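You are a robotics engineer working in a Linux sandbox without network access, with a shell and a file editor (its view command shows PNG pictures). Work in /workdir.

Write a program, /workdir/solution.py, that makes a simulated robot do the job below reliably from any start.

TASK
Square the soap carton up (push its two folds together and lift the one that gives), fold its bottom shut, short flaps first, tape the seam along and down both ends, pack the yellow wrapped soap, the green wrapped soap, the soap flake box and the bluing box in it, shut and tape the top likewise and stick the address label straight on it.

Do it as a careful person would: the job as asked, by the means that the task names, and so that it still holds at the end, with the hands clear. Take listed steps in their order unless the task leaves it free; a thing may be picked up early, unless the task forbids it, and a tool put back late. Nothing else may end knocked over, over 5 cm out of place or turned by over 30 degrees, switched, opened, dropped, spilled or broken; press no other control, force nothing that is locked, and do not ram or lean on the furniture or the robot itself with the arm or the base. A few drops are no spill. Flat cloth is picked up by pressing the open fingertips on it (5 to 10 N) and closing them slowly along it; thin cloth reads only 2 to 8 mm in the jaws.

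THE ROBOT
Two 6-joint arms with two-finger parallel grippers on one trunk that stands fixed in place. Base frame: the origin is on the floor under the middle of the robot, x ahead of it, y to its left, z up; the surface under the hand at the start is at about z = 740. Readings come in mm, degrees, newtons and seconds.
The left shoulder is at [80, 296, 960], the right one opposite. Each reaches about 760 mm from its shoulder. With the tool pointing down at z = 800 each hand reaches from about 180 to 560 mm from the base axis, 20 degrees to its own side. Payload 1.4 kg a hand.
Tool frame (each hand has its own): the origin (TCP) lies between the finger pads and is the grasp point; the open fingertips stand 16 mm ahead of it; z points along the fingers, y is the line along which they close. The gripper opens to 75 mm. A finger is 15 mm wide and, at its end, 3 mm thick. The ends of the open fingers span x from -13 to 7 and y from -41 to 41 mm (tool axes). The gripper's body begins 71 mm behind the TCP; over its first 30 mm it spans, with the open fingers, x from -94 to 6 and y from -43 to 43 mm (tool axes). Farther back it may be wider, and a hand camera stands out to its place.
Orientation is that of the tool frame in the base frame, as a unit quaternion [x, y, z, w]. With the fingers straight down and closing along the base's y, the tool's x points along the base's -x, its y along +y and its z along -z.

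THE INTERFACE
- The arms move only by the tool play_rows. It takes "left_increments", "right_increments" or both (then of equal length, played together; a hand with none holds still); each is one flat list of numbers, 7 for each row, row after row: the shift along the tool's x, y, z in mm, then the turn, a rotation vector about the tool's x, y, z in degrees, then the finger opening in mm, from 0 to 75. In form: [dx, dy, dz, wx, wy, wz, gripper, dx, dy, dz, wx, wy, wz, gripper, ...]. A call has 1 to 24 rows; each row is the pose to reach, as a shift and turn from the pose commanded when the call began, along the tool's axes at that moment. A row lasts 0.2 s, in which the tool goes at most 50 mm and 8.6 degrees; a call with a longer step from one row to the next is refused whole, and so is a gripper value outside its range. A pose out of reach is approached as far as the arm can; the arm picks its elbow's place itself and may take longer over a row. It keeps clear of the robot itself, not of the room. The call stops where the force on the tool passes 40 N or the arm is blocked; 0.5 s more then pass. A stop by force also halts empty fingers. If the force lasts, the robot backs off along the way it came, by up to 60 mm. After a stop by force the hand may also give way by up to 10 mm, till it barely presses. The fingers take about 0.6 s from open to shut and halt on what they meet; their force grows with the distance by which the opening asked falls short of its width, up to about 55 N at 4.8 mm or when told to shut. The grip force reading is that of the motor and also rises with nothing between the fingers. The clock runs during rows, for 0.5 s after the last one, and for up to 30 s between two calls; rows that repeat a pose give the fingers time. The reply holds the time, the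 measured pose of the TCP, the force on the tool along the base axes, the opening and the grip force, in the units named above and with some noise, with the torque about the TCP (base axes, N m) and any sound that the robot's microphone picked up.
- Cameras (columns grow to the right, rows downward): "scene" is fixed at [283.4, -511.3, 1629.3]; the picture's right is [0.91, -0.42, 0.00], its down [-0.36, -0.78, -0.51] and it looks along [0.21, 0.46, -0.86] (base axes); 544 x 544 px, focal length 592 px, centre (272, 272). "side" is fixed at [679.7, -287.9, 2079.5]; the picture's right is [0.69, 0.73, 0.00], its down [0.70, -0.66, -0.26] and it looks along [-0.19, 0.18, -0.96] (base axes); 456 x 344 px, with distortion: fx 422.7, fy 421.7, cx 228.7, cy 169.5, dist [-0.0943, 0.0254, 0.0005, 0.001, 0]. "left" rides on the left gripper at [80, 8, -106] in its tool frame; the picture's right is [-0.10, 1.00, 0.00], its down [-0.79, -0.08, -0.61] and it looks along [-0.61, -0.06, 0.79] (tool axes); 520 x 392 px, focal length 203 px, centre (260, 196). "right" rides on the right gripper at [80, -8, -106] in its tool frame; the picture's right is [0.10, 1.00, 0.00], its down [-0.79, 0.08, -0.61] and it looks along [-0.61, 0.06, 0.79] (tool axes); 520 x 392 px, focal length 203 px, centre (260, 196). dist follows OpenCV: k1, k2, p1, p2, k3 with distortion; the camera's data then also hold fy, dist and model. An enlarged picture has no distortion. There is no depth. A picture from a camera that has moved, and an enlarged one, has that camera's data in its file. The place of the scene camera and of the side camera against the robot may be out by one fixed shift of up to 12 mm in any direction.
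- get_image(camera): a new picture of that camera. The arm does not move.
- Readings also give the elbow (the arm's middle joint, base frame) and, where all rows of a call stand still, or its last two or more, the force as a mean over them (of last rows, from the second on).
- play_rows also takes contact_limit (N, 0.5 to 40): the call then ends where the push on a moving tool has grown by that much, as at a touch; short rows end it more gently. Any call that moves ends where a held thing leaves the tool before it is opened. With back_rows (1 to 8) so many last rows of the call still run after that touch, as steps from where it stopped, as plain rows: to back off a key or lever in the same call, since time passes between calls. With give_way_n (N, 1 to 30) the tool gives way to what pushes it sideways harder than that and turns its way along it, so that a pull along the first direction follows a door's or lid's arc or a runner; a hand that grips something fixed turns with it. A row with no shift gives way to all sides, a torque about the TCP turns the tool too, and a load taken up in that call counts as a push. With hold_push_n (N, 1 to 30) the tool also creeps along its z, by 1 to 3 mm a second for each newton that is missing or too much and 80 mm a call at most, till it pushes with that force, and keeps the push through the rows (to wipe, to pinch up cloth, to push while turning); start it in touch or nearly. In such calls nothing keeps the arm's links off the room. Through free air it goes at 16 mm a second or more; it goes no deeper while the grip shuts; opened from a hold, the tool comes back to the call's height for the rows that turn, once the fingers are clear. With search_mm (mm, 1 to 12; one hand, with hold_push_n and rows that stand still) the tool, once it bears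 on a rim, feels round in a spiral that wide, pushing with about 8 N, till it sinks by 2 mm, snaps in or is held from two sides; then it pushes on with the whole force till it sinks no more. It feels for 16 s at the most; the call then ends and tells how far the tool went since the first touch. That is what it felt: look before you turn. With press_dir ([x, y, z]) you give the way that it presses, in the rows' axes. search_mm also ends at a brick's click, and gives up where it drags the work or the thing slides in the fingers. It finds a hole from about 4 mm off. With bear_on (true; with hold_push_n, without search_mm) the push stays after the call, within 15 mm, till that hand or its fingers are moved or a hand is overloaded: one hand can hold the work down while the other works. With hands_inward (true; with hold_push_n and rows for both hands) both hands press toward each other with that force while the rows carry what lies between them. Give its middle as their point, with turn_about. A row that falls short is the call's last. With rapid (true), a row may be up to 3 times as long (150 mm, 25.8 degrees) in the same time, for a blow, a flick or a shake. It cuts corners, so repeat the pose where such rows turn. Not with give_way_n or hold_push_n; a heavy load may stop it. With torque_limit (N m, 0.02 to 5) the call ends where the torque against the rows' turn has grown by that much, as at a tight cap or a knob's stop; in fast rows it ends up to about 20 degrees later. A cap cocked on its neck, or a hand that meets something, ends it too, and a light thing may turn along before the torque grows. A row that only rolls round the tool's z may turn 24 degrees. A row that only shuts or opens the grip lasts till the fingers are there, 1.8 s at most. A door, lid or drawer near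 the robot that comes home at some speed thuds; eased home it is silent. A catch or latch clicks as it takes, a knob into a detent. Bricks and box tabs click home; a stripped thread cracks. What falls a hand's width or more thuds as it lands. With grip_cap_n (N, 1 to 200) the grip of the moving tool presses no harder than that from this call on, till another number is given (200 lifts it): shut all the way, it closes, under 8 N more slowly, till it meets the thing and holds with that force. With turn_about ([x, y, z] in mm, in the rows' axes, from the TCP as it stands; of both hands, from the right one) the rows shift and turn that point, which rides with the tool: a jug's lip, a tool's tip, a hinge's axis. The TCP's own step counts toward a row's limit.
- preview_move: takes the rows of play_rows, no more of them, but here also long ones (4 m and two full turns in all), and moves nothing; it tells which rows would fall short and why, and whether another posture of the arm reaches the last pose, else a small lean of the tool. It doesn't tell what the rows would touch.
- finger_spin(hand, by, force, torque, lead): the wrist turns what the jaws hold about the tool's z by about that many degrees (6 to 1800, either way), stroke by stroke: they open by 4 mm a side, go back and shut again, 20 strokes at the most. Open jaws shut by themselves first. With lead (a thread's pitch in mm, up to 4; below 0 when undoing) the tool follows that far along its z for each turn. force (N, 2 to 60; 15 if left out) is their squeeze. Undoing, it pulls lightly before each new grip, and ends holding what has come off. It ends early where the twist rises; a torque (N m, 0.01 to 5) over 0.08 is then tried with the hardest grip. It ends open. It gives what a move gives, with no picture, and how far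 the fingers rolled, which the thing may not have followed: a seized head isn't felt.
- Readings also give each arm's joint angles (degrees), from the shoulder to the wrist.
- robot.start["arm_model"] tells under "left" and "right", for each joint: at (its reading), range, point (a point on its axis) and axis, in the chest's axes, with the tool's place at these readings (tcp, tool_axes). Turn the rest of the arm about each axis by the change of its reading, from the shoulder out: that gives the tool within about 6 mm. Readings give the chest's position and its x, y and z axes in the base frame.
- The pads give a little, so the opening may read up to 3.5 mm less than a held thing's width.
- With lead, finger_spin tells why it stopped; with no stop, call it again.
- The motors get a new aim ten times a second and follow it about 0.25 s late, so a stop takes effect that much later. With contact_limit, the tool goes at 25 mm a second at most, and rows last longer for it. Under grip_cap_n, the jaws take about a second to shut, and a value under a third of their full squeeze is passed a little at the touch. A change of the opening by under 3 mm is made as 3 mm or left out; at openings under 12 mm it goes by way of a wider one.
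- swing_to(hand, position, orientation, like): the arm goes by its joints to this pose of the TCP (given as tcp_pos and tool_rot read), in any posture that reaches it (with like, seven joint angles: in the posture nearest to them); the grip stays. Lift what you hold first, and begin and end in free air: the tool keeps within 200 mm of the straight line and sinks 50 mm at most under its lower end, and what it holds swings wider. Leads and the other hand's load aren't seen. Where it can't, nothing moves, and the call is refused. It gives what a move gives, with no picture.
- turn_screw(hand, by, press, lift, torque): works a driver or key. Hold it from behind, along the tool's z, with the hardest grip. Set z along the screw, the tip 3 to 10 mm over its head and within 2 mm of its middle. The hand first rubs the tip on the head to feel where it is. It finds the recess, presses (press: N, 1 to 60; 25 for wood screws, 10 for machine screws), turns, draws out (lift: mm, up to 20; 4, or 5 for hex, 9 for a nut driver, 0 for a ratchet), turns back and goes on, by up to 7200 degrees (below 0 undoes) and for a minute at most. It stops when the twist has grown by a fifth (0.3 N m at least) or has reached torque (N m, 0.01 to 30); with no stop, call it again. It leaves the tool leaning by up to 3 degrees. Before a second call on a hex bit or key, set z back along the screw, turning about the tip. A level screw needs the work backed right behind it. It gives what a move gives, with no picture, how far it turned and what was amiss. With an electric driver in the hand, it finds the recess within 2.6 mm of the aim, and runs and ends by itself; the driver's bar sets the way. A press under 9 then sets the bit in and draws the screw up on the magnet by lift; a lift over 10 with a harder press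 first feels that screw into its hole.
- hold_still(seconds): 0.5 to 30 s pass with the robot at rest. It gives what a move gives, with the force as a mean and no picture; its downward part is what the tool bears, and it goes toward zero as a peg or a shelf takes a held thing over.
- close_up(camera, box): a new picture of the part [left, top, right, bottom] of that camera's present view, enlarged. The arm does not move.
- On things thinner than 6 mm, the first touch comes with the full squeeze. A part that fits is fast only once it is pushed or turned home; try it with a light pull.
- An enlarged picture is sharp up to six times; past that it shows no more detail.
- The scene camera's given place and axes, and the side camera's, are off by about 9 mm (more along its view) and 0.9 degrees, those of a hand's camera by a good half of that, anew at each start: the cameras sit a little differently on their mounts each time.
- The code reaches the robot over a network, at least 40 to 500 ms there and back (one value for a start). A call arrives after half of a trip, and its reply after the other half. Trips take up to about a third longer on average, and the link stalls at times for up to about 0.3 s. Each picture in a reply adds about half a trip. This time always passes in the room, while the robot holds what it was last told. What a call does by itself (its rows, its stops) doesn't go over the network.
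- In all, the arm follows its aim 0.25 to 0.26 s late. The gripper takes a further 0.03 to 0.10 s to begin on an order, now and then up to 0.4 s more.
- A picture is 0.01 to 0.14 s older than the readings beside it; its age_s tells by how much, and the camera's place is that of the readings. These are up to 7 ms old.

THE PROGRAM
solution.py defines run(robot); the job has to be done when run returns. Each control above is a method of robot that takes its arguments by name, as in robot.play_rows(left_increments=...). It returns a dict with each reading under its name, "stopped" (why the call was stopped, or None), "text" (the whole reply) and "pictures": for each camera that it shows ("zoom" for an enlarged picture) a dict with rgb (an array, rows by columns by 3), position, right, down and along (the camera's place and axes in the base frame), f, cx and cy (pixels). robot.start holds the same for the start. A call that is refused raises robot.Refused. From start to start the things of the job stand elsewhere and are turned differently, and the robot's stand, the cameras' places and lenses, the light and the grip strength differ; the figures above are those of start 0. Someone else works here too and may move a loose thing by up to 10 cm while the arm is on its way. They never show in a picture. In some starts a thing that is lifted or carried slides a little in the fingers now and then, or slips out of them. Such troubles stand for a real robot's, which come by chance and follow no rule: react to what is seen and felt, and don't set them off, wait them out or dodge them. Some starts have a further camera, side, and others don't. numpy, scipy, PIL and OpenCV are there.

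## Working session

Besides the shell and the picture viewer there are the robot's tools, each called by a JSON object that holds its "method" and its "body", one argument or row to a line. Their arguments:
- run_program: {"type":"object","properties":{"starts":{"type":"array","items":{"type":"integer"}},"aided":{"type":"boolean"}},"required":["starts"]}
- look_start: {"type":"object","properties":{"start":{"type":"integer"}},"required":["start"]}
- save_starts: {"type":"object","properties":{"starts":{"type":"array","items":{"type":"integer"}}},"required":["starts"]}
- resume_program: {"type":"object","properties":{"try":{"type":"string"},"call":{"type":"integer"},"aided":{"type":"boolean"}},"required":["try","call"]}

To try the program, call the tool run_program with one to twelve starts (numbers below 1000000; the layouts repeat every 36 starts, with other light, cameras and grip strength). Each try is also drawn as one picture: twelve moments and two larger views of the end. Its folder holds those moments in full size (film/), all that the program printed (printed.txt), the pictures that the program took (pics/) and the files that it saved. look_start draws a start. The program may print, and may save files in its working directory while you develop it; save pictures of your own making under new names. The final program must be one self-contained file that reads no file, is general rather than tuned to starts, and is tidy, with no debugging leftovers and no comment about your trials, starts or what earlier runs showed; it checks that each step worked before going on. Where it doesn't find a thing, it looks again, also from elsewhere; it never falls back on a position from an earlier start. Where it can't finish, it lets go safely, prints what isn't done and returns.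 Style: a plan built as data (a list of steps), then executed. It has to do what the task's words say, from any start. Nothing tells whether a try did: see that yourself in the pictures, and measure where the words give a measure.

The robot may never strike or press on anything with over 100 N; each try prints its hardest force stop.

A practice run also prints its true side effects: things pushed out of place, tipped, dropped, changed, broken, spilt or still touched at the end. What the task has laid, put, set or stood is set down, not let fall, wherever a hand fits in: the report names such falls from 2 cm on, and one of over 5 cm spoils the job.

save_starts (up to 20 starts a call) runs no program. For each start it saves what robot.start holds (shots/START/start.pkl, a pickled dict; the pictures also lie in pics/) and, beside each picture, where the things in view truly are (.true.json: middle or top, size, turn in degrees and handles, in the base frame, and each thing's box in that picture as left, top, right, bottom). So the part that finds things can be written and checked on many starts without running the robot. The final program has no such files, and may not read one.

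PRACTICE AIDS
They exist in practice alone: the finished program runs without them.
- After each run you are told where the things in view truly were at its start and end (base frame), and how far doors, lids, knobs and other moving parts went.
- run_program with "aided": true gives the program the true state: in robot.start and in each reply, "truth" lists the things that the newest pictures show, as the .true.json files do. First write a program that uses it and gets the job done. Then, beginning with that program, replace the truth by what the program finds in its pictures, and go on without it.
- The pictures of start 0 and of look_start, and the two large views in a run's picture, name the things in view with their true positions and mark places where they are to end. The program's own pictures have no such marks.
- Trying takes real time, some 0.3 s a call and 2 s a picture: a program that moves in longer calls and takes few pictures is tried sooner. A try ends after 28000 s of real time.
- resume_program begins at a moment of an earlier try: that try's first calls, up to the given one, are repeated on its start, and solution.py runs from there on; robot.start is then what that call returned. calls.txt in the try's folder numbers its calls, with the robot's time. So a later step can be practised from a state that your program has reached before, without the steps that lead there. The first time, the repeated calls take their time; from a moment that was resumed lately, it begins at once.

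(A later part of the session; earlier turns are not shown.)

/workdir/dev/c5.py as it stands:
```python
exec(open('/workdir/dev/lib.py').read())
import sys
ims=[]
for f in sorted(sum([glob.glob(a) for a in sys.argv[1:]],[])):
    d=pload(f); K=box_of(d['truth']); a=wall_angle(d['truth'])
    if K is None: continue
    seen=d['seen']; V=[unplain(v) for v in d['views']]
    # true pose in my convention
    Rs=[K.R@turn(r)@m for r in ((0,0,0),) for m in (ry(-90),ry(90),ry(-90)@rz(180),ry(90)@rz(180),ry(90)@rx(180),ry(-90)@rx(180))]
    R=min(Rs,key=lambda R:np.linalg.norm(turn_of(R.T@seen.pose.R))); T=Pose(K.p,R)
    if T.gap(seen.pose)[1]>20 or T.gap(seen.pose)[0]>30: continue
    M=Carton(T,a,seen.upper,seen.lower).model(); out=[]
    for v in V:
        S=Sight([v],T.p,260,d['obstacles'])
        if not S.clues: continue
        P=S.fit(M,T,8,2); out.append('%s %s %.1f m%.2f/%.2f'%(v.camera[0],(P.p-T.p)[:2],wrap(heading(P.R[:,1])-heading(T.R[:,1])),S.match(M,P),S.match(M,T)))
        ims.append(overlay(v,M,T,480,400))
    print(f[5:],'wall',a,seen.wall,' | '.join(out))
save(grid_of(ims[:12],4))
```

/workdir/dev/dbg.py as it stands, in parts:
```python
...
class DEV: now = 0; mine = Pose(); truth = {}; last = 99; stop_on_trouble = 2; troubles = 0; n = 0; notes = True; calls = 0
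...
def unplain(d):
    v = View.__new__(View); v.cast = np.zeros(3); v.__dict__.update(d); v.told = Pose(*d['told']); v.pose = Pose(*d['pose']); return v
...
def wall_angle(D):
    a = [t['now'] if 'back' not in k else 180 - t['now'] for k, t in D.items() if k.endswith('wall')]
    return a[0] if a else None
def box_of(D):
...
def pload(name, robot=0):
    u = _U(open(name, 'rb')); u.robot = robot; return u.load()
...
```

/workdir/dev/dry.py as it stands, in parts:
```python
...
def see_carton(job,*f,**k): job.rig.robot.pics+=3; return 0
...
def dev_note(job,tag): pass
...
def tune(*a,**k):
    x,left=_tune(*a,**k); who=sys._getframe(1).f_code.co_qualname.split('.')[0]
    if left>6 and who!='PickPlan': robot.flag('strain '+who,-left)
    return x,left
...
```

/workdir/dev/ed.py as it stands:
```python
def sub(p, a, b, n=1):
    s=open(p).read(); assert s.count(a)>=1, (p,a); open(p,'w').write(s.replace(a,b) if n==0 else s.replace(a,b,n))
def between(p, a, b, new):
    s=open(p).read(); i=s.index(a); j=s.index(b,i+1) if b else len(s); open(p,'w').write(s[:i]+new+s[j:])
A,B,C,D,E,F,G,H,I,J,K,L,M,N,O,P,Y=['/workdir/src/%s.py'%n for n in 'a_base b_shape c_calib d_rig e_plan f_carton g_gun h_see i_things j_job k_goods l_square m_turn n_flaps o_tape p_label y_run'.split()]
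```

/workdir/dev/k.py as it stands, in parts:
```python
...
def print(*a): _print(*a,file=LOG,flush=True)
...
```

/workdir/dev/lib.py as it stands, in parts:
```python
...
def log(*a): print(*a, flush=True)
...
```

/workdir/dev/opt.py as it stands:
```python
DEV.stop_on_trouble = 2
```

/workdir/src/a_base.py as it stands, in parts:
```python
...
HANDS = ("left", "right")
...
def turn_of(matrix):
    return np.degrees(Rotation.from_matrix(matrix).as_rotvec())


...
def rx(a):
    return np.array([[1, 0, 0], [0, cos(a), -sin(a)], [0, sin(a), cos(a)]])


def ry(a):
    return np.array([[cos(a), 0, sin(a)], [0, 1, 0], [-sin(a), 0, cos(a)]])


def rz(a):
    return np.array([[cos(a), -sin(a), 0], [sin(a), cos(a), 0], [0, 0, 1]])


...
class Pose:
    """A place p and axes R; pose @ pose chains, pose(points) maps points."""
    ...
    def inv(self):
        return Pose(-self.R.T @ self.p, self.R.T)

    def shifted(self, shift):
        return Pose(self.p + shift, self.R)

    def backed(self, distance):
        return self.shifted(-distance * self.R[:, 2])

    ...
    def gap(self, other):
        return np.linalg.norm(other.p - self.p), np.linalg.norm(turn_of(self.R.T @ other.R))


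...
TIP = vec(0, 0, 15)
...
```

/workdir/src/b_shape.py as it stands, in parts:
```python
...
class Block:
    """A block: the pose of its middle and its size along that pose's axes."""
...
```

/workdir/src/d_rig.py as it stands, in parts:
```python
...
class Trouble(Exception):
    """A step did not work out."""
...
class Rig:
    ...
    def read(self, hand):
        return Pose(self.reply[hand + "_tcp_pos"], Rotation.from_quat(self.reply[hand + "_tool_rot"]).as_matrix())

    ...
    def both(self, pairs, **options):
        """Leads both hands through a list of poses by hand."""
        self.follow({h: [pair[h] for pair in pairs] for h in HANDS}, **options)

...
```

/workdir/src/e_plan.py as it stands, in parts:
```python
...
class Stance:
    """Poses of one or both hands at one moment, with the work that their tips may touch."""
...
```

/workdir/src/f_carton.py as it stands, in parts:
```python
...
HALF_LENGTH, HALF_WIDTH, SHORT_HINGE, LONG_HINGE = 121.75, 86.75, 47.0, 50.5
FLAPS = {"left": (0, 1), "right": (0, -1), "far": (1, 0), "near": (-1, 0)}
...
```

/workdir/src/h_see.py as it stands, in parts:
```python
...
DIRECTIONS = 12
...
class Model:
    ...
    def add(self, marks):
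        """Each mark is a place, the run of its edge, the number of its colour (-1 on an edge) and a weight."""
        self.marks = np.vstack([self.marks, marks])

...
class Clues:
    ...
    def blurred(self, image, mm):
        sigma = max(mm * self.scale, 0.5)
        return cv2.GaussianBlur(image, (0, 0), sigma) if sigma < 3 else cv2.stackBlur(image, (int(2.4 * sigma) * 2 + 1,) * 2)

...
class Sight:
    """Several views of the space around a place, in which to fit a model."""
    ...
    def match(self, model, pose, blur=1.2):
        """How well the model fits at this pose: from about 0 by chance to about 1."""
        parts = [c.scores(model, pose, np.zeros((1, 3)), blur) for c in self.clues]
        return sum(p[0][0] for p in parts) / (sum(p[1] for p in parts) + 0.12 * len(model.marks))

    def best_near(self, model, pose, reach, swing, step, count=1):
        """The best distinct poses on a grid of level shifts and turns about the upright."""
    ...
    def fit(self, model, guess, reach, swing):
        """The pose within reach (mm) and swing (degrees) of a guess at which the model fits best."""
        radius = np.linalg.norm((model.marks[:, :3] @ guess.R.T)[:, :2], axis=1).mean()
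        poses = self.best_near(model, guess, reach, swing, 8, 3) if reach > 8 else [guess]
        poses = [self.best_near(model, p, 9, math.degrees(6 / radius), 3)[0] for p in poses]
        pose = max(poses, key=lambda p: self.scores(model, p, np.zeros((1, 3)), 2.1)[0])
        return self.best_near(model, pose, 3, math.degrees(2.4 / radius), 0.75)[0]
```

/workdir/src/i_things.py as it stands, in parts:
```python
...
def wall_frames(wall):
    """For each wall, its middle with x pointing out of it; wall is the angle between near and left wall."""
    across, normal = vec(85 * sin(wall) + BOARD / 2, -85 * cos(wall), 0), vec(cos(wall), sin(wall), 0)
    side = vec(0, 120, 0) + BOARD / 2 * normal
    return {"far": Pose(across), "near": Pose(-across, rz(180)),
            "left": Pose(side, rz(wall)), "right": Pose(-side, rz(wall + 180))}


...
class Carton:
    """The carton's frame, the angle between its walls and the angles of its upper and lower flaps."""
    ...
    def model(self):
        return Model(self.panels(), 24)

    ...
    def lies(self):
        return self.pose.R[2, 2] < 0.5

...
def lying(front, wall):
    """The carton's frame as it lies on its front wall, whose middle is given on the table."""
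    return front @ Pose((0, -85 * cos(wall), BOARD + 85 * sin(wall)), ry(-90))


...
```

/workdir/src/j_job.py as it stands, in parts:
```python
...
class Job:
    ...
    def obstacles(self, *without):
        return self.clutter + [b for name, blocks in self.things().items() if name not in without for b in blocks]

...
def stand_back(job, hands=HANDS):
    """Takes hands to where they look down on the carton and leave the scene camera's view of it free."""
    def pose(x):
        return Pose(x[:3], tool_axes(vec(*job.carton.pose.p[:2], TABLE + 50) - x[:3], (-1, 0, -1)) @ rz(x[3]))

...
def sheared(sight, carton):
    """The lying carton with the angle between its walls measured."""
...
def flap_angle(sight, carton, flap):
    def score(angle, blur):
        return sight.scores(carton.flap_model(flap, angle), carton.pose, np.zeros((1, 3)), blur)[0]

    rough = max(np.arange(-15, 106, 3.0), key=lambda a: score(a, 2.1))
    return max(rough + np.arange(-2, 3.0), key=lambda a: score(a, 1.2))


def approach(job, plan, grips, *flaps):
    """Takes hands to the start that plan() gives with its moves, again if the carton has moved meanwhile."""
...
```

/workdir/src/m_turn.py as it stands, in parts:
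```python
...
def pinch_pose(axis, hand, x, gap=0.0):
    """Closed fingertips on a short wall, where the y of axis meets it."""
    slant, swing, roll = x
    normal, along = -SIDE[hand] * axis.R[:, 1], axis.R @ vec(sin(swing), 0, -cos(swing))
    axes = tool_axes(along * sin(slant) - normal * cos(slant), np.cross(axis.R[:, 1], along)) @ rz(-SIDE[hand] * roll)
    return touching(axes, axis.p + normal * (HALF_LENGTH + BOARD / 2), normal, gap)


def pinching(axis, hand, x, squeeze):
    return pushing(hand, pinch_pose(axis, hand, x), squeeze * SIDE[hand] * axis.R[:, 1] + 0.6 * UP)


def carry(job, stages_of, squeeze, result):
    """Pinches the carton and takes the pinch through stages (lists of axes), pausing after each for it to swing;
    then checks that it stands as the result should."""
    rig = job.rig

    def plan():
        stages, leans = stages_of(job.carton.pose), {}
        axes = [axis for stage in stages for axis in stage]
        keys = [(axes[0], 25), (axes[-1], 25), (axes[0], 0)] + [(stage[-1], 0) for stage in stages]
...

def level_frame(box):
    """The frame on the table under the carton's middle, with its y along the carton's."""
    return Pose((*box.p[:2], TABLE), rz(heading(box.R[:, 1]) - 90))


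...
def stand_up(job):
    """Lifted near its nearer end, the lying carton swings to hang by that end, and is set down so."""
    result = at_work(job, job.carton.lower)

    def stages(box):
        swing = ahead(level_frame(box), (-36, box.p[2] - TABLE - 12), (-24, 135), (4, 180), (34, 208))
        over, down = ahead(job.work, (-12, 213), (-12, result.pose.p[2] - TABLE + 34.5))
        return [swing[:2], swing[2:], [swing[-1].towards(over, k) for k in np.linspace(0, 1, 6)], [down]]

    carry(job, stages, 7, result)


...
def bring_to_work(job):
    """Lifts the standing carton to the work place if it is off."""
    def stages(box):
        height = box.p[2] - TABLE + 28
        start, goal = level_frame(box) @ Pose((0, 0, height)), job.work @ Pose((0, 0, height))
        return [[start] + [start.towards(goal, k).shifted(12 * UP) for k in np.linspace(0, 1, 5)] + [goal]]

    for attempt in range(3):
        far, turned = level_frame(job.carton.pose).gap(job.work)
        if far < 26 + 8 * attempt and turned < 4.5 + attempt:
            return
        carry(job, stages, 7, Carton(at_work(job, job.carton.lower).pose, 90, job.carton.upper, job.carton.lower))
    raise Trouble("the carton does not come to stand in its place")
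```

```bash
cd /workdir; cat > /tmp/e1.py <<'EOF'
exec(open('dev/ed.py').read())
between(M,'def carry(job','def level_frame','''def pinch_evenly(rig, axis, leans, squeeze):
    """Pinches with the two fingertips right across from each other, or else the open carton would be sheared.
    Gives the shift of each hand's command that this took."""
    shifts = dict.fromkeys(HANDS, np.zeros(3))

    def poses(gap):
        return {h: pinch_pose(axis, h, leans[h], gap).shifted(shifts[h]) for h in HANDS}

    def misses():
        return {h: (rig.pose(h)(TIP) - pinch_pose(axis, h, leans[h])(TIP)) @ axis.R * (1, 0, 1) @ axis.R.T for h in HANDS}

    rig.both([poses(5)], step=12, rest=2)
    for attempt in range(4):
        shifts = {h: shifts[h] - (0.8 if attempt else 1) * miss for h, miss in misses().items()}
        rig.both([poses(8), poses(-3)] + [{h: pinching(axis, h, leans[h], squeeze).shifted(shifts[h]) for h in HANDS}], step=8, rest=1)
        log('  misses', *[miss @ axis.R for miss in misses().values()])  # DEV
        if math.dist(*misses().values()) < 3 + attempt:
            return shifts
    raise Trouble("the fingertips do not meet the carton evenly")


def carry(job, stages_of, squeeze, result):
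    """Pinches the carton and takes the pinch through stages (lists of axes), pausing after each for it to swing;
    then checks that it stands as the result should."""
    rig = job.rig

    def plan():
        stages, leans = stages_of(job.carton.pose), {}
        axes = [axis for stage in stages for axis in stage]
        keys = [(axes[0], 25), (axes[-1], 25), (axes[0], 0)] + [(stage[-1], 0) for stage in stages]
        for hand in HANDS:
            def stances(x):
                at_walls = [Stance({hand: pinch_pose(axis, hand, x, gap)}, [Block(axis, (330, 247, 330))]) for axis, gap in keys]
                return at_walls + [Stance({hand: pinching(axis, hand, x, 0.6 * squeeze)}) for axis, _ in keys[2:]]

            leans[hand], left = tune(stances, (52, 40, -18), (8, 25, 4), job.obstacles("carton"))
            log('  pinch', hand, leans[hand], round(left, 1))  # DEV
        return {h: pinch_pose(axes[0], h, leans[h], 25) for h in HANDS}, leans

    def apart(axis, gap, back=0.0):
        return {h: pinch_pose(axis, h, leans[h], gap).backed(back) for h in HANDS}

    leans = approach(job, plan, dict.fromkeys(HANDS, 0))
    stages = stages_of(job.carton.pose)
    job.mishaps = [job.carton]
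    shifts = pinch_evenly(rig, stages[0][0], leans, squeeze)
    dev_note(job, 'pinched')  # DEV
    job.mishaps += [Carton(lying(job.work, wall), wall, result.upper, result.lower) for wall in (88, 65)]
    job.carton = result
    for stage in stages:
        rig.both([{h: pinching(axis, h, leans[h], squeeze).shifted(shifts[h] / 2) for h in HANDS} for axis in stage], step=9, spin=3, rest=3)
        dev_note(job, 'carry')  # DEV
    rig.both([apart(stages[-1][-1], 25)], step=12, rest=1)
    rig.both([apart(stages[-1][-1], 25, 60)], step=30)
    stand_back(job)
    see_carton(job, reach=48, swing=14)
    if job.carton.lies() or job.carton.lower != result.lower:
        raise Trouble("the carton has slipped from the fingers")


''')
sub(M,'carry(job, stages, 7, result)','carry(job, stages, 6, result)')
sub(M,'carry(job, stages, 7, Carton(at_work','carry(job, stages, 6, Carton(at_work')
sub(J,'np.arange(-15, 106, 3.0)','np.arange(-15, 121, 3.0)')
EOF
python3 /tmp/e1.py; echo "DEV.stop_on_trouble = 1; DEV.last = 4" > dev/opt.py; ./mk dev/opt.py
export OMP_NUM_THREADS=1 OPENBLAS_NUM_THREADS=1; python3 dev/c5.py 'runs/060_start0/v02*carton.pkl'; dev/lg 060 0 | grep -n "v02" | cut -c1-190
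```

```text
19:44:05
060_start0/v0207_carton.pkl wall 93.8 90.0 s [ 0.8 -1.5] 0.0 m0.20/0.16 | l [-1.5 -0.8] -0.8 m0.18/0.12 | r [ 3.8 -2.2] 1.1 m0.31/0.06
060_start0/v0229_carton.pkl wall 93.8 90.0 s [ 0.8 -1.5] 0.0 m0.24/0.21 | l [ 0.  -2.2] -0.3 m0.22/0.10 | r [3.  6.8] -1.1 m0.20/0.14
060_start0/v0240_carton.pkl wall 93.8 90.0 s [ 0.8 -2.2] 0.0 m0.16/0.12 | l [0.8 0. ] 0.0 m0.20/0.18 | r [-2.2  0.8] 0.0 m0.22/0.08
060_start0/v0254_carton.pkl wall 93.8 90.0 s [ 0.8 -1.5] 0.0 m0.21/0.18 | l [0.8 0. ] 0.0 m0.21/0.19 | r [1.5 3. ] -0.5 m0.18/0.12
060_start0/v0273_carton.pkl wall 93.8 90.0 s [ 0.8 -2.2] 0.0 m0.20/0.16 | l [-1.5 -1.5] -1.1 m0.19/0.14 | r [ 2.2 -3.8] -1.1 m0.29/0.07
060_start0/v0291_carton.pkl wall 93.8 90.0 s [ 0.8 -1.5] -0.3 m0.13/0.10 | l [ 0.  -2.2] -0.3 m0.23/0.11 | r [-0.8 -1.5] 0.0 m0.15/0.11
48: v0207_carton m=0.16 slr [410.8 -189.5 876.5] 33.1 moved 16 1.9 err [5.2 -8.5 0.5] 1.9 TRUE [405.6 -181 876 ] yaw 31.2 top [0 0 -100] walls 93.8 {}
54: v0229_carton m=0.17 slr [408 -186 876.5] 31.5 moved 4 1.6 err [2.4 -5 0.5] 0.3 TRUE [405.6 -181 876 ] yaw 31.2 top [0 0 -100] walls 93.8 {}
58: v0240_carton m=0.18 slr [402.8 -177.8 876.5] 31.5 moved 10 0.0 err [-2.9 3.3 0.5] 0.3 TRUE [405.6 -181 876 ] yaw 31.2 top [0 0 -100] walls 93.8 {}
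62: v0254_carton m=0.16 slr [408.5 -184.2 876.5] 31.2 moved 9 0.3 err [2.9 -3.2 0.5] -0.0 TRUE [405.6 -181 876 ] yaw 31.2 top [0 0 -100] walls 93.8 {}
67: v0273_carton m=0.17 slr [408.5 -188 876.5] 32.4 moved 4 1.1 err [2.9 -7 0.5] 1.1 TRUE [405.6 -181 876 ] yaw 31.2 top [0 0 -100] walls 93.8 {}
71: v0291_carton m=0.16 slr [408.5 -188 876.5] 31.0 moved 0 1.4 err [2.9 -7 0.5] -0.2 TRUE [405.6 -181 876 ] yaw 31.2 top [0 0 -100] walls 93.8 {}
```

{"method": "resume_program", "body": {
  "try": "060_start1",
  "call": 68,
  "aided": true
}}

```text
start 1: the program ran to its end; ended at 263 s after 36 calls; force stops 0; side effects: soap carton right is still touched; picture: runs/061_start1/film.png
truly, at the start (base frame, mm): soap carton middle [448.0, -150.0, 742.0], turned -84.0 degrees; wrapped soap middle [374.0, 199.0, 759.0], turned -93.0 degrees; soap carton inside top [404.0, -155.0, 828.0], turned -84.0 degrees; wrapped soap middle [598.0, 207.0, 759.0], turned 152.0 degrees; soap flake box middle [429.0, 49.0, 759.0], turned -112.0 degrees; bluing box middle [529.0, 54.0, 756.0], turned 117.0 degrees; address label middle [630.0, 73.0, 815.0], turned -95.0 degrees; soap carton left bottom flap middle [355.0, -125.0, 749.0], turned to 0.0 degrees (shut 90.0, open 0.0); soap carton front bottom flap middle [355.0, -160.0, 742.0], turned to 0.0 degrees (shut 90.0, open 0.0); soap carton left wall middle [445.0, -115.0, 749.0], turned to 2.0 degrees (shut 90.0, open 0.0); soap carton back bottom flap middle [374.0, -329.0, 752.0], turned to 0.0 degrees (shut 90.0, open 0.0); soap carton left top flap middle [534.0, -105.0, 749.0], turned to 0.0 degrees (shut 90.0, open 0.0); soap carton right bottom flap middle [381.0, -363.0, 745.0], turned to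 -0.0 degrees (shut 90.0, open 0.0); label feeder middle [655.0, 71.0, 777.0], turned -95.0 degrees; soap carton front top flap middle [542.0, -140.0, 742.0], turned to 0.0 degrees (shut 90.0, open 0.0); soap carton back wall middle [467.0, -319.0, 752.0], turned to 178.0 degrees (shut 90.0, open 0.0)
truly, at the end (base frame, mm): soap carton middle [325.0, -226.0, 876.0], turned -42.0 degrees; wrapped soap middle [374.0, 199.0, 759.0], turned -93.0 degrees; soap carton inside top [384.0, -161.0, 921.0], turned -42.0 degrees; wrapped soap middle [598.0, 207.0, 759.0], turned 152.0 degrees; soap flake box middle [466.0, 159.0, 759.0], turned -119.0 degrees; bluing box middle [529.0, 54.0, 756.0], turned 117.0 degrees; address label middle [630.0, 73.0, 815.0], turned -95.0 degrees; soap carton right wall middle [485.0, -255.0, 876.0], turned to 79.0 degrees (shut 90.0, open 0.0); soap carton right bottom flap middle [485.0, -255.0, 966.0], turned to -0.0 degrees (shut 90.0, open 0.0); soap carton left wall middle [304.0, -91.0, 876.0], turned to 79.0 degrees (shut 90.0, open 0.0); soap carton left bottom flap middle [304.0, -91.0, 966.0], turned to 0.0 degrees (shut 90.0, open 0.0); soap carton right top flap middle [485.0, -255.0, 787.0], turned to -0.0 degrees (shut 90.0, open 0.0); soap carton left top flap middle [304.0, -91.0, 787.0], turned to -0.0 degrees (shut 90.0, open 0.0); soap carton back wall middle [464.0, -121.0, 876.0], turned to 101.0 degrees (shut 90.0, open 0.0); soap carton front bottom flap middle [326.0, -226.0, 970.0], turned to 0.1 degrees (shut 90.0, open 0.0); soap carton back bottom flap middle [464.0, -121.0, 970.0], turned to 0.0 degrees (shut 90.0, open 0.0)
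truly, parts that move: soap carton left bottom flap turns from 90 (shut) to 0 (open) degrees: 0 at the start, 0 to 0 on the way, 0 at the end; soap carton front bottom flap turns from 90 (shut) to 0 (open) degrees: 0 at the start, 0 to 0.1 on the way, 0.1 at the end; soap carton left wall turns from 90 (shut) to 0 (open) degrees: 2 at the start, 2 to 135 on the way, 79 at the end; soap carton back bottom flap turns from 90 (shut) to 0 (open) degrees: 0 at the start, 0 to 0 on the way, 0 at the end; soap carton left top flap turns from 90 (shut) to 0 (open) degrees: 0 at the start, 0 to 0 on the way, -0 at the end; soap carton right bottom flap turns from 90 (shut) to 0 (open) degrees: -0 at the start, -0 to -0 on the way, -0 at the end; soap carton front top flap turns from 90 (shut) to 0 (open) degrees: 0 at the start, 0 to 0.9 on the way, 0.9 at the end; soap carton back wall turns from 90 (shut) to 0 (open) degrees: 178 at the start, 45 to 178 on the way, 101 at the end
turn it bottom up: the carton does not stay in place
dev: stopped
```

```bash
cd /workdir; dev/lg 061 1 | cut -c1-200 | head -50
```

```text
RESTORED square the carton up /workdir/dev/ck/174.10_351_259.pkl
--- 4 turn it bottom up
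 pinch left [48.9 30 -17.8] 0.0
 pinch right [58.9 48.9 -18 ] 0.1
 v0182_carton m=0.28 slr [390.2 -140.4 828.5] 7.5 moved 2 0.8 wall 90 err [-0.3 4 0 ] -0.2 TRUE [390.4 -144.4 828.5] yaw 7.7 top [99 13 0] walls 92.8 {}
 misses [-0.2 -0 2.9] [-0.5 -0 0.1]
 pinched l t=191 p [335.2 -14.8 829.9] err [-4.3 21.1 -26.1] [5.7 3 2.3] F [-1.4 5.2 -2.3] op 0.0 room 30
 pinched r t=191 p [364.8 -276.6 827.5] err [13.9 -21.4 -5 ] [-5.7 -2.4 -3.4] F [1.9 -5.8 0.6] op 0.0 room 21
 pinched TRUE [389.7 -141.4 828.8] yaw 7.7 top [99 13 0] walls 93.0 {}
 carry l t=195 p [348.8 -12.6 888.5] err [-0.8 19.9 -24.8] [4.9 2.4 2.5] F [-1.1 4.6 -0.8] op 0.0 room 36
 carry r t=195 p [374.7 -275.4 885.9] err [10.9 -21.4 -5.5] [-5.2 -2.2 -3.3] F [0.9 -6.3 -2.5] op 0.0 room 29
 carry TRUE [402.7 -142.4 873 ] yaw 7.1 top [92 11 -38] walls 83.7 {}
 carry l t=200 p [404.9 -3.9 961.7] err [1.9 20 -20.1] [4.4 2 3 ] F [-3.9 6.5 -0.8] op 0.0 room 55
 carry r t=200 p [433 -266.7 959.4] err [10.4 -21.9 -6.3] [-4.6 -1.6 -3.8] F [-1.4 -5.2 -1.9] op 0.0 room 36
 carry TRUE [421.8 -138 911.8] yaw 8.2 top [-31 -3 -95] walls 80.9 {}
 carry l t=205 p [329.9 -75.2 968.2] err [-10.6 19.1 -29.5] [6.9 3.2 -0.3] F [-5.2 6.1 -2.2] op 0.0 room 25
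 carry r t=205 p [477 -295.5 964.1] err [15 -23.4 -9.8] [-5.7 -5.5 -0.7] F [-1.8 -2.7 -2.4] op 0.0 room 10
 carry TRUE [404.7 -188.9 915.5] yaw 36.0 top [-26 -18 -95] walls 80.2 {}
 carry l t=208 p [331.1 -78 936.6] err [-10.4 17.9 -21.3] [5.9 2.7 -0.2] F [-4.3 5.5 4 ] op 0.0 room 25
 carry r t=208 p [481 -297.2 929.3] err [20 -25.3 -1.3] [-5.3 -7.6 -1 ] F [-0.6 -4.3 2.8] op 0.0 room 19
 carry TRUE [409.7 -189 888 ] yaw 36.6 top [-19 -14 -97] walls 84.6 {}
 v0221_carton m=0.19 slr [372.8 -188 876.5] 40.7 moved 47 5.7 err [-8 9.5 0.5] -0.5 TRUE [380.8 -197.5 876 ] yaw 41.2 top [0 0 -100] walls 79.8 {}
 pinch left [51.9 40.3 -18 ] 0.0
 pinch right [59 52 -17.9] 0.2
 weak 0.14
 v0233_carton m=0.16 slr [298.5 -244 876.5] 58.0 moved 93 17.4 err [-82.3 -46.5 0.5] 16.9 TRUE [380.8 -197.5 876 ] yaw 41.2 top [0 0 -100] walls 79.8 {}
 pinch left [32.3 14.3 17.5] 5.6
 pinch right [66.6 42 -21.9] 18.4
 weak 0.16
 v0245_carton m=0.17 slr [331.2 -193.8 876.5] 58.0 moved 60 0.0 err [-49.5 3.8 0.5] 16.9 TRUE [380.8 -197.5 876 ] yaw 41.2 top [0 0 -100] walls 79.8 {}
 pinch left [21.6 41.7 -15.1] 0.8
 pinch right [65.2 50.6 -22.6] 14.5
 weak 0.16
 v0255_carton m=0.16 slr [375.8 -167.5 876.5] 46.2 moved 52 11.9 err [-8.1 11.3 0.5] -0.7 TRUE [383.9 -178.8 876 ] yaw 46.9 top [0 0 -100] walls 79.0 {}
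TROUBLE turn it bottom up the carton does not stay in place [('turn_bottom_up', 1904), ('bring_to_work', 1932), ('carry', 1855), ('approach', 1414)]
 l t=256 p [190.9 -108.2 907.7] err [-0.5 -0.1 -1.2] [-0.1 0.2 0 ] F [-0.6 -0.1 2.1] op 0.0 room 11
 r t=256 p [461.6 -285.7 918 ] err [-0.2 -2.3 1.9] [-0.6 -0.4 -0.2] F [-5 0.3 -0.6] op 0.0 room 3
```

View /workdir/dev/t.png

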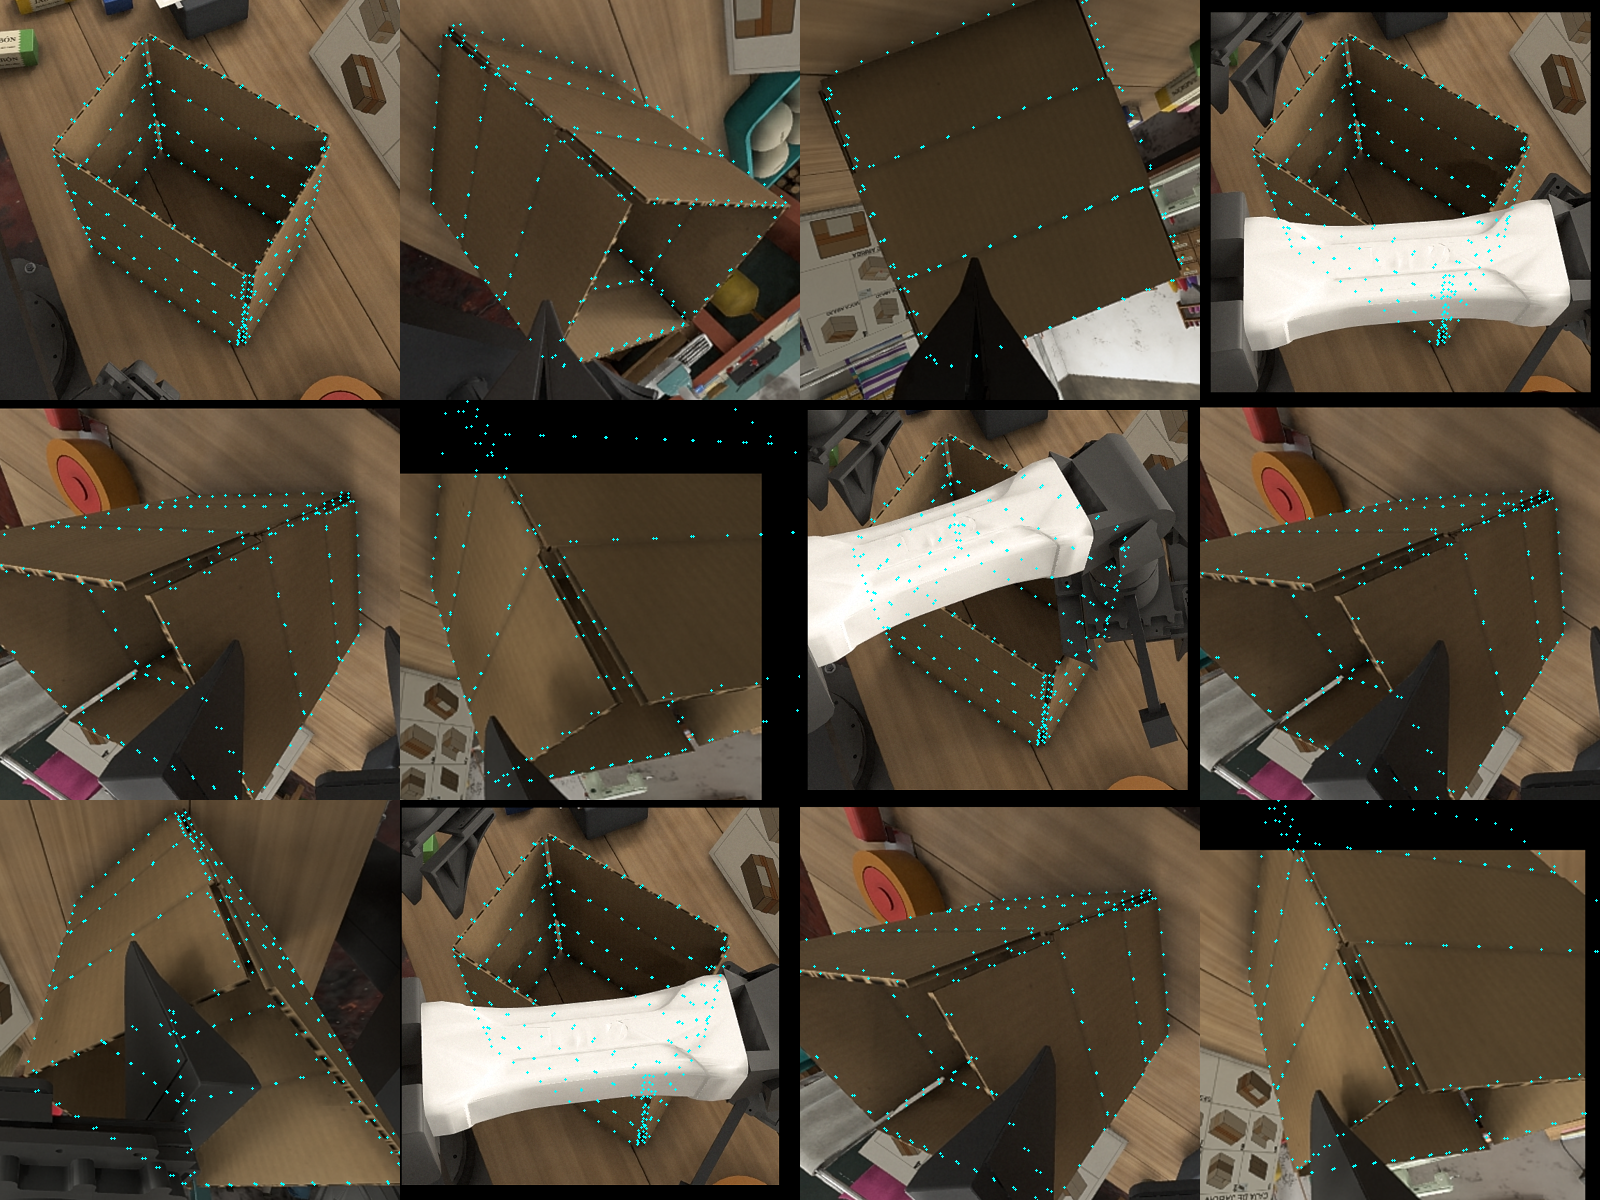

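```bash
cd /workdir; grep -h "carry TRUE\|^places" runs/060_start0/log.txt runs/060_start1/log.txt | cut -c1-150; ls runs/06*/v*carton.pkl | wc -l
```

```text
places [370. -70. 740.] 8.0 route 2 work [ 418. -175.  740.] cost 4.8 0.2
    carry TRUE [393.1 -51.9 871.2] yaw 7.3 top [ 93  12 -36] walls 89.9 {}
    carry TRUE [405.1 -50.8 905. ] yaw 7.5 top [-33  -4 -94] walls 88.9 {}
    carry TRUE [ 402.9 -186.   909. ] yaw 34.5 top [-26 -15 -95] walls 88.9 {}
    carry TRUE [ 408.7 -189.2  886.8] yaw 34.1 top [-17 -11 -98] walls 95.7 {}
places [ 384. -166.  740.] 8.0 route 2 work [ 418. -175.  740.] cost 2.6 1.8
    carry TRUE [ 394.4 -132.2  855.5] yaw 5.4 top [100   9   0] walls 54.7 {'rb': 1}
    carry TRUE [ 440.1 -122.3  909.5] yaw 11.6 top [ 91   5 -42] walls 53.5 {'rb': 1}
    carry TRUE [ 406.4 -161.7  916.5] yaw 44.8 top [ 67  45 -59] walls 50.6 {'rb': 1}
    carry TRUE [ 410.3 -153.5  889. ] yaw 44.0 top [ 68  54 -50] walls 46.6 {'rb': 4}
37
```

```bash
cd /workdir; cat > dev/c6.py <<'EOF'
exec(open('/workdir/dev/lib.py').read())
import sys
def truth_pose(d):
    K=box_of(d['truth']); a=wall_angle(d['truth']); seen=d['seen']
    if K is None: return None
    Rs=[K.R@m for m in (ry(-90),ry(90),ry(-90)@rz(180),ry(90)@rz(180),ry(90)@rx(180),ry(-90)@rx(180))]
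    R=min(Rs,key=lambda R:np.linalg.norm(turn_of(R.T@seen.pose.R))); T=Pose(K.p,R)
    if T.gap(seen.pose)[1]>25: return None
    return Carton(T,a,seen.upper,seen.lower)
class Clues2(Clues):
    def map(self, channel, blur):
        if channel==99:
            if (99,blur) not in self.maps: self.maps[99,blur]=self.blurred(np.max(self.edges,0),max(blur,3))*self.free
            return self.maps[99,blur]
        return Clues0.map(self,channel,blur)
Clues0=Clues; Clues=Clues2
def variant(c,crease,plainw):
    M=c.model(); m=M.marks
    flat=np.zeros(len(m),bool)
    for end,angles in ((1,c.upper),(-1,c.lower)):
        for f,fr in wall_frames(c.wall).items():
            if abs(angles[f])<20:
                loc=fr.inv()(m[:,:3]); h=end*(LONG_HINGE if FLAPS[f][0] else SHORT_HINGE)
                flat|=(abs(loc[:,0])<3)&(abs(loc[:,2]-h)<2)&(abs(m[:,5])<0.1)
    m[flat,7]=crease
    if plainw:
        for b in M.blocks:
            _,w,h=b.size
            M.add([(*b.pose((x,y,z)),1,0,0,99-DIRECTIONS,-plainw) for x in (-1.75,1.75) for y in np.linspace(-1,1,int(w/28))*(w/2-16) for z in np.linspace(-1,1,3)*(h/2-18)])
    return M
files=sorted(sum([glob.glob(a) for a in sys.argv[1:]],[]))
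for f in files:
    d=pload(f); c=truth_pose(d)
    if c is None or c.wall<10: continue
    V=[unplain(v) for v in d['views']]; S=Sight(V,c.pose.p,340,d['obstacles']); out=[]
    for crease,pl in ((1,0),(0.3,0),(0.3,1.0),(0.3,2.0)):
        M=variant(c,crease,pl); P=S.fit(M,c.pose,8,2)
        F=[S.fit(M,p,8,2) for p in S.best_near(M,c.pose,112,36,8,6)]
        false=max([S.match(M,p) for p in F if np.dot(p.gap(c.pose),(1,2.5))>25],default=0)
        out.append('%4.1f %.2f/%.2f'%(np.dot(P.gap(c.pose),(1,2)),S.match(M,P),false))
    print(f[5:21],'%3.0f'%c.wall,'L' if c.lies() else 'S',' | '.join(out),flush=True)
EOF
export OMP_NUM_THREADS=1 OPENBLAS_NUM_THREADS=1; (python3 dev/c6.py 'runs/060_start0/v*carton.pkl' > /tmp/o1 2>&1 &  python3 dev/c6.py 'runs/061_start1/v*carton.pkl' 'runs/060_start[13]/v*carton.pkl' > /tmp/o2 2>&1; wait); cat /tmp/o1 /tmp/o2
```

```text
060_start0/v0160  93 L  2.2 0.26/0.20 |  2.2 0.34/0.19 |  2.2 0.22/0.08 |  2.2 0.13/-0.02
060_start0/v0171  93 L  1.6 0.34/0.29 |  1.6 0.42/0.18 |  1.6 0.31/0.12 |  1.6 0.26/0.08
060_start0/v0207  94 S  4.7 0.21/0.08 |  3.1 0.27/0.11 |  3.1 0.12/-0.08 |  4.4 0.01/-0.22
060_start0/v0229  94 S  2.8 0.25/0.11 |  2.8 0.31/0.13 |  2.8 0.15/0.01 |  2.8 0.03/-0.12
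060_start0/v0240  94 S  1.6 0.19/0.15 |  1.6 0.24/0.16 |  1.9 0.07/0.01 |  1.9 -0.06/-0.10
060_start0/v0254  94 S  1.5 0.23/0.15 |  1.5 0.29/0.16 |  1.5 0.14/0.00 |  1.5 0.02/-0.15
060_start0/v0273  94 S  2.4 0.22/0.08 |  2.4 0.29/0.09 |  3.7 0.15/-0.06 |  3.7 0.04/-0.19
060_start0/v0291  94 S  2.8 0.23/0.16 |  2.8 0.29/0.17 |  2.8 0.13/0.00 |  2.8 0.01/-0.09
060_start0/v0321  92 S  3.7 0.20/0.09 |  3.7 0.25/0.10 |  3.7 0.12/-0.03 |  3.7 0.02/-0.15
060_start1/v0168  93 L  2.2 0.21/0.15 |  2.2 0.25/0.13 |  2.2 0.11/0.00 |  2.2 0.01/-0.11
060_start1/v0181  93 L  1.8 0.29/0.11 |  1.8 0.32/0.12 |  0.6 0.20/0.05 |  2.4 0.13/-0.02
060_start1/v0218  72 L  0.8 0.25/0.14 |  0.8 0.32/0.16 |  1.1 0.15/0.01 |  1.1 0.02/-0.12
060_start1/v0230  72 L  0.8 0.25/0.15 |  0.8 0.33/0.18 |  1.1 0.14/-0.00 |  1.1 -0.00/-0.15
060_start1/v0248  72 L  2.7 0.22/0.14 |  0.5 0.29/0.17 |  0.6 0.12/0.01 |  1.7 -0.01/-0.13
060_start1/v0264  72 L  2.1 0.23/0.14 |  1.1 0.31/0.17 |  1.1 0.12/-0.00 |  1.1 -0.02/-0.15
060_start3/v0249  92 L  2.9 0.18/0.14 |  2.9 0.23/0.11 |  2.9 0.11/0.01 |  4.1 0.03/-0.09
060_start3/v0278  92 L  5.1 0.22/0.15 |  4.4 0.26/0.18 |  4.5 0.16/0.08 |  4.5 0.12/0.04
060_start3/v0316  76 L  4.0 0.25/0.18 |  4.0 0.31/0.15 |  4.3 0.08/-0.05 |  4.4 -0.09/-0.18
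060_start3/v0333  76 L  3.7 0.27/0.17 |  3.7 0.32/0.16 |  1.6 0.10/-0.07 |  2.7 -0.08/-0.20
060_start3/v0345  76 L  4.0 0.29/0.20 |  3.7 0.32/0.17 |  4.6 0.09/-0.01 |  5.9 -0.02/0.00
060_start3/v0384  94 L  1.6 0.26/0.16 |  1.6 0.34/0.16 |  1.1 0.17/-0.00 |  1.1 0.05/-0.14
060_start3/v0401  94 L  2.1 0.25/0.19 |  2.1 0.28/0.11 |  2.2 0.17/0.04 |  3.4 0.12/-0.01
060_start3/v0439  75 L  2.8 0.21/0.13 |  2.8 0.27/0.16 |  3.6 0.09/-0.02 |  3.6 -0.07/-0.18
061_start1/v0182  93 L  0.5 0.28/0.12 |  1.8 0.31/0.13 |  1.7 0.18/0.03 |  1.7 0.13/-0.02
061_start1/v0221  80 S  2.2 0.32/0.13 |  2.2 0.40/0.16 |  2.2 0.24/0.03 |  2.2 0.13/-0.07
061_start1/v0233  80 S  1.3 0.22/0.16 |  1.3 0.28/0.17 |  1.3 0.13/0.02 |  1.3 0.03/-0.07
061_start1/v0245  80 S  0.5 0.19/0.17 |  0.5 0.25/0.19 |  3.5 0.10/0.05 |  3.5 -0.01/-0.04
061_start1/v0255  79 S  1.8 0.22/0.17 |  1.8 0.27/0.18 |  1.1 0.11/0.01 |  1.1 -0.01/-0.08
```

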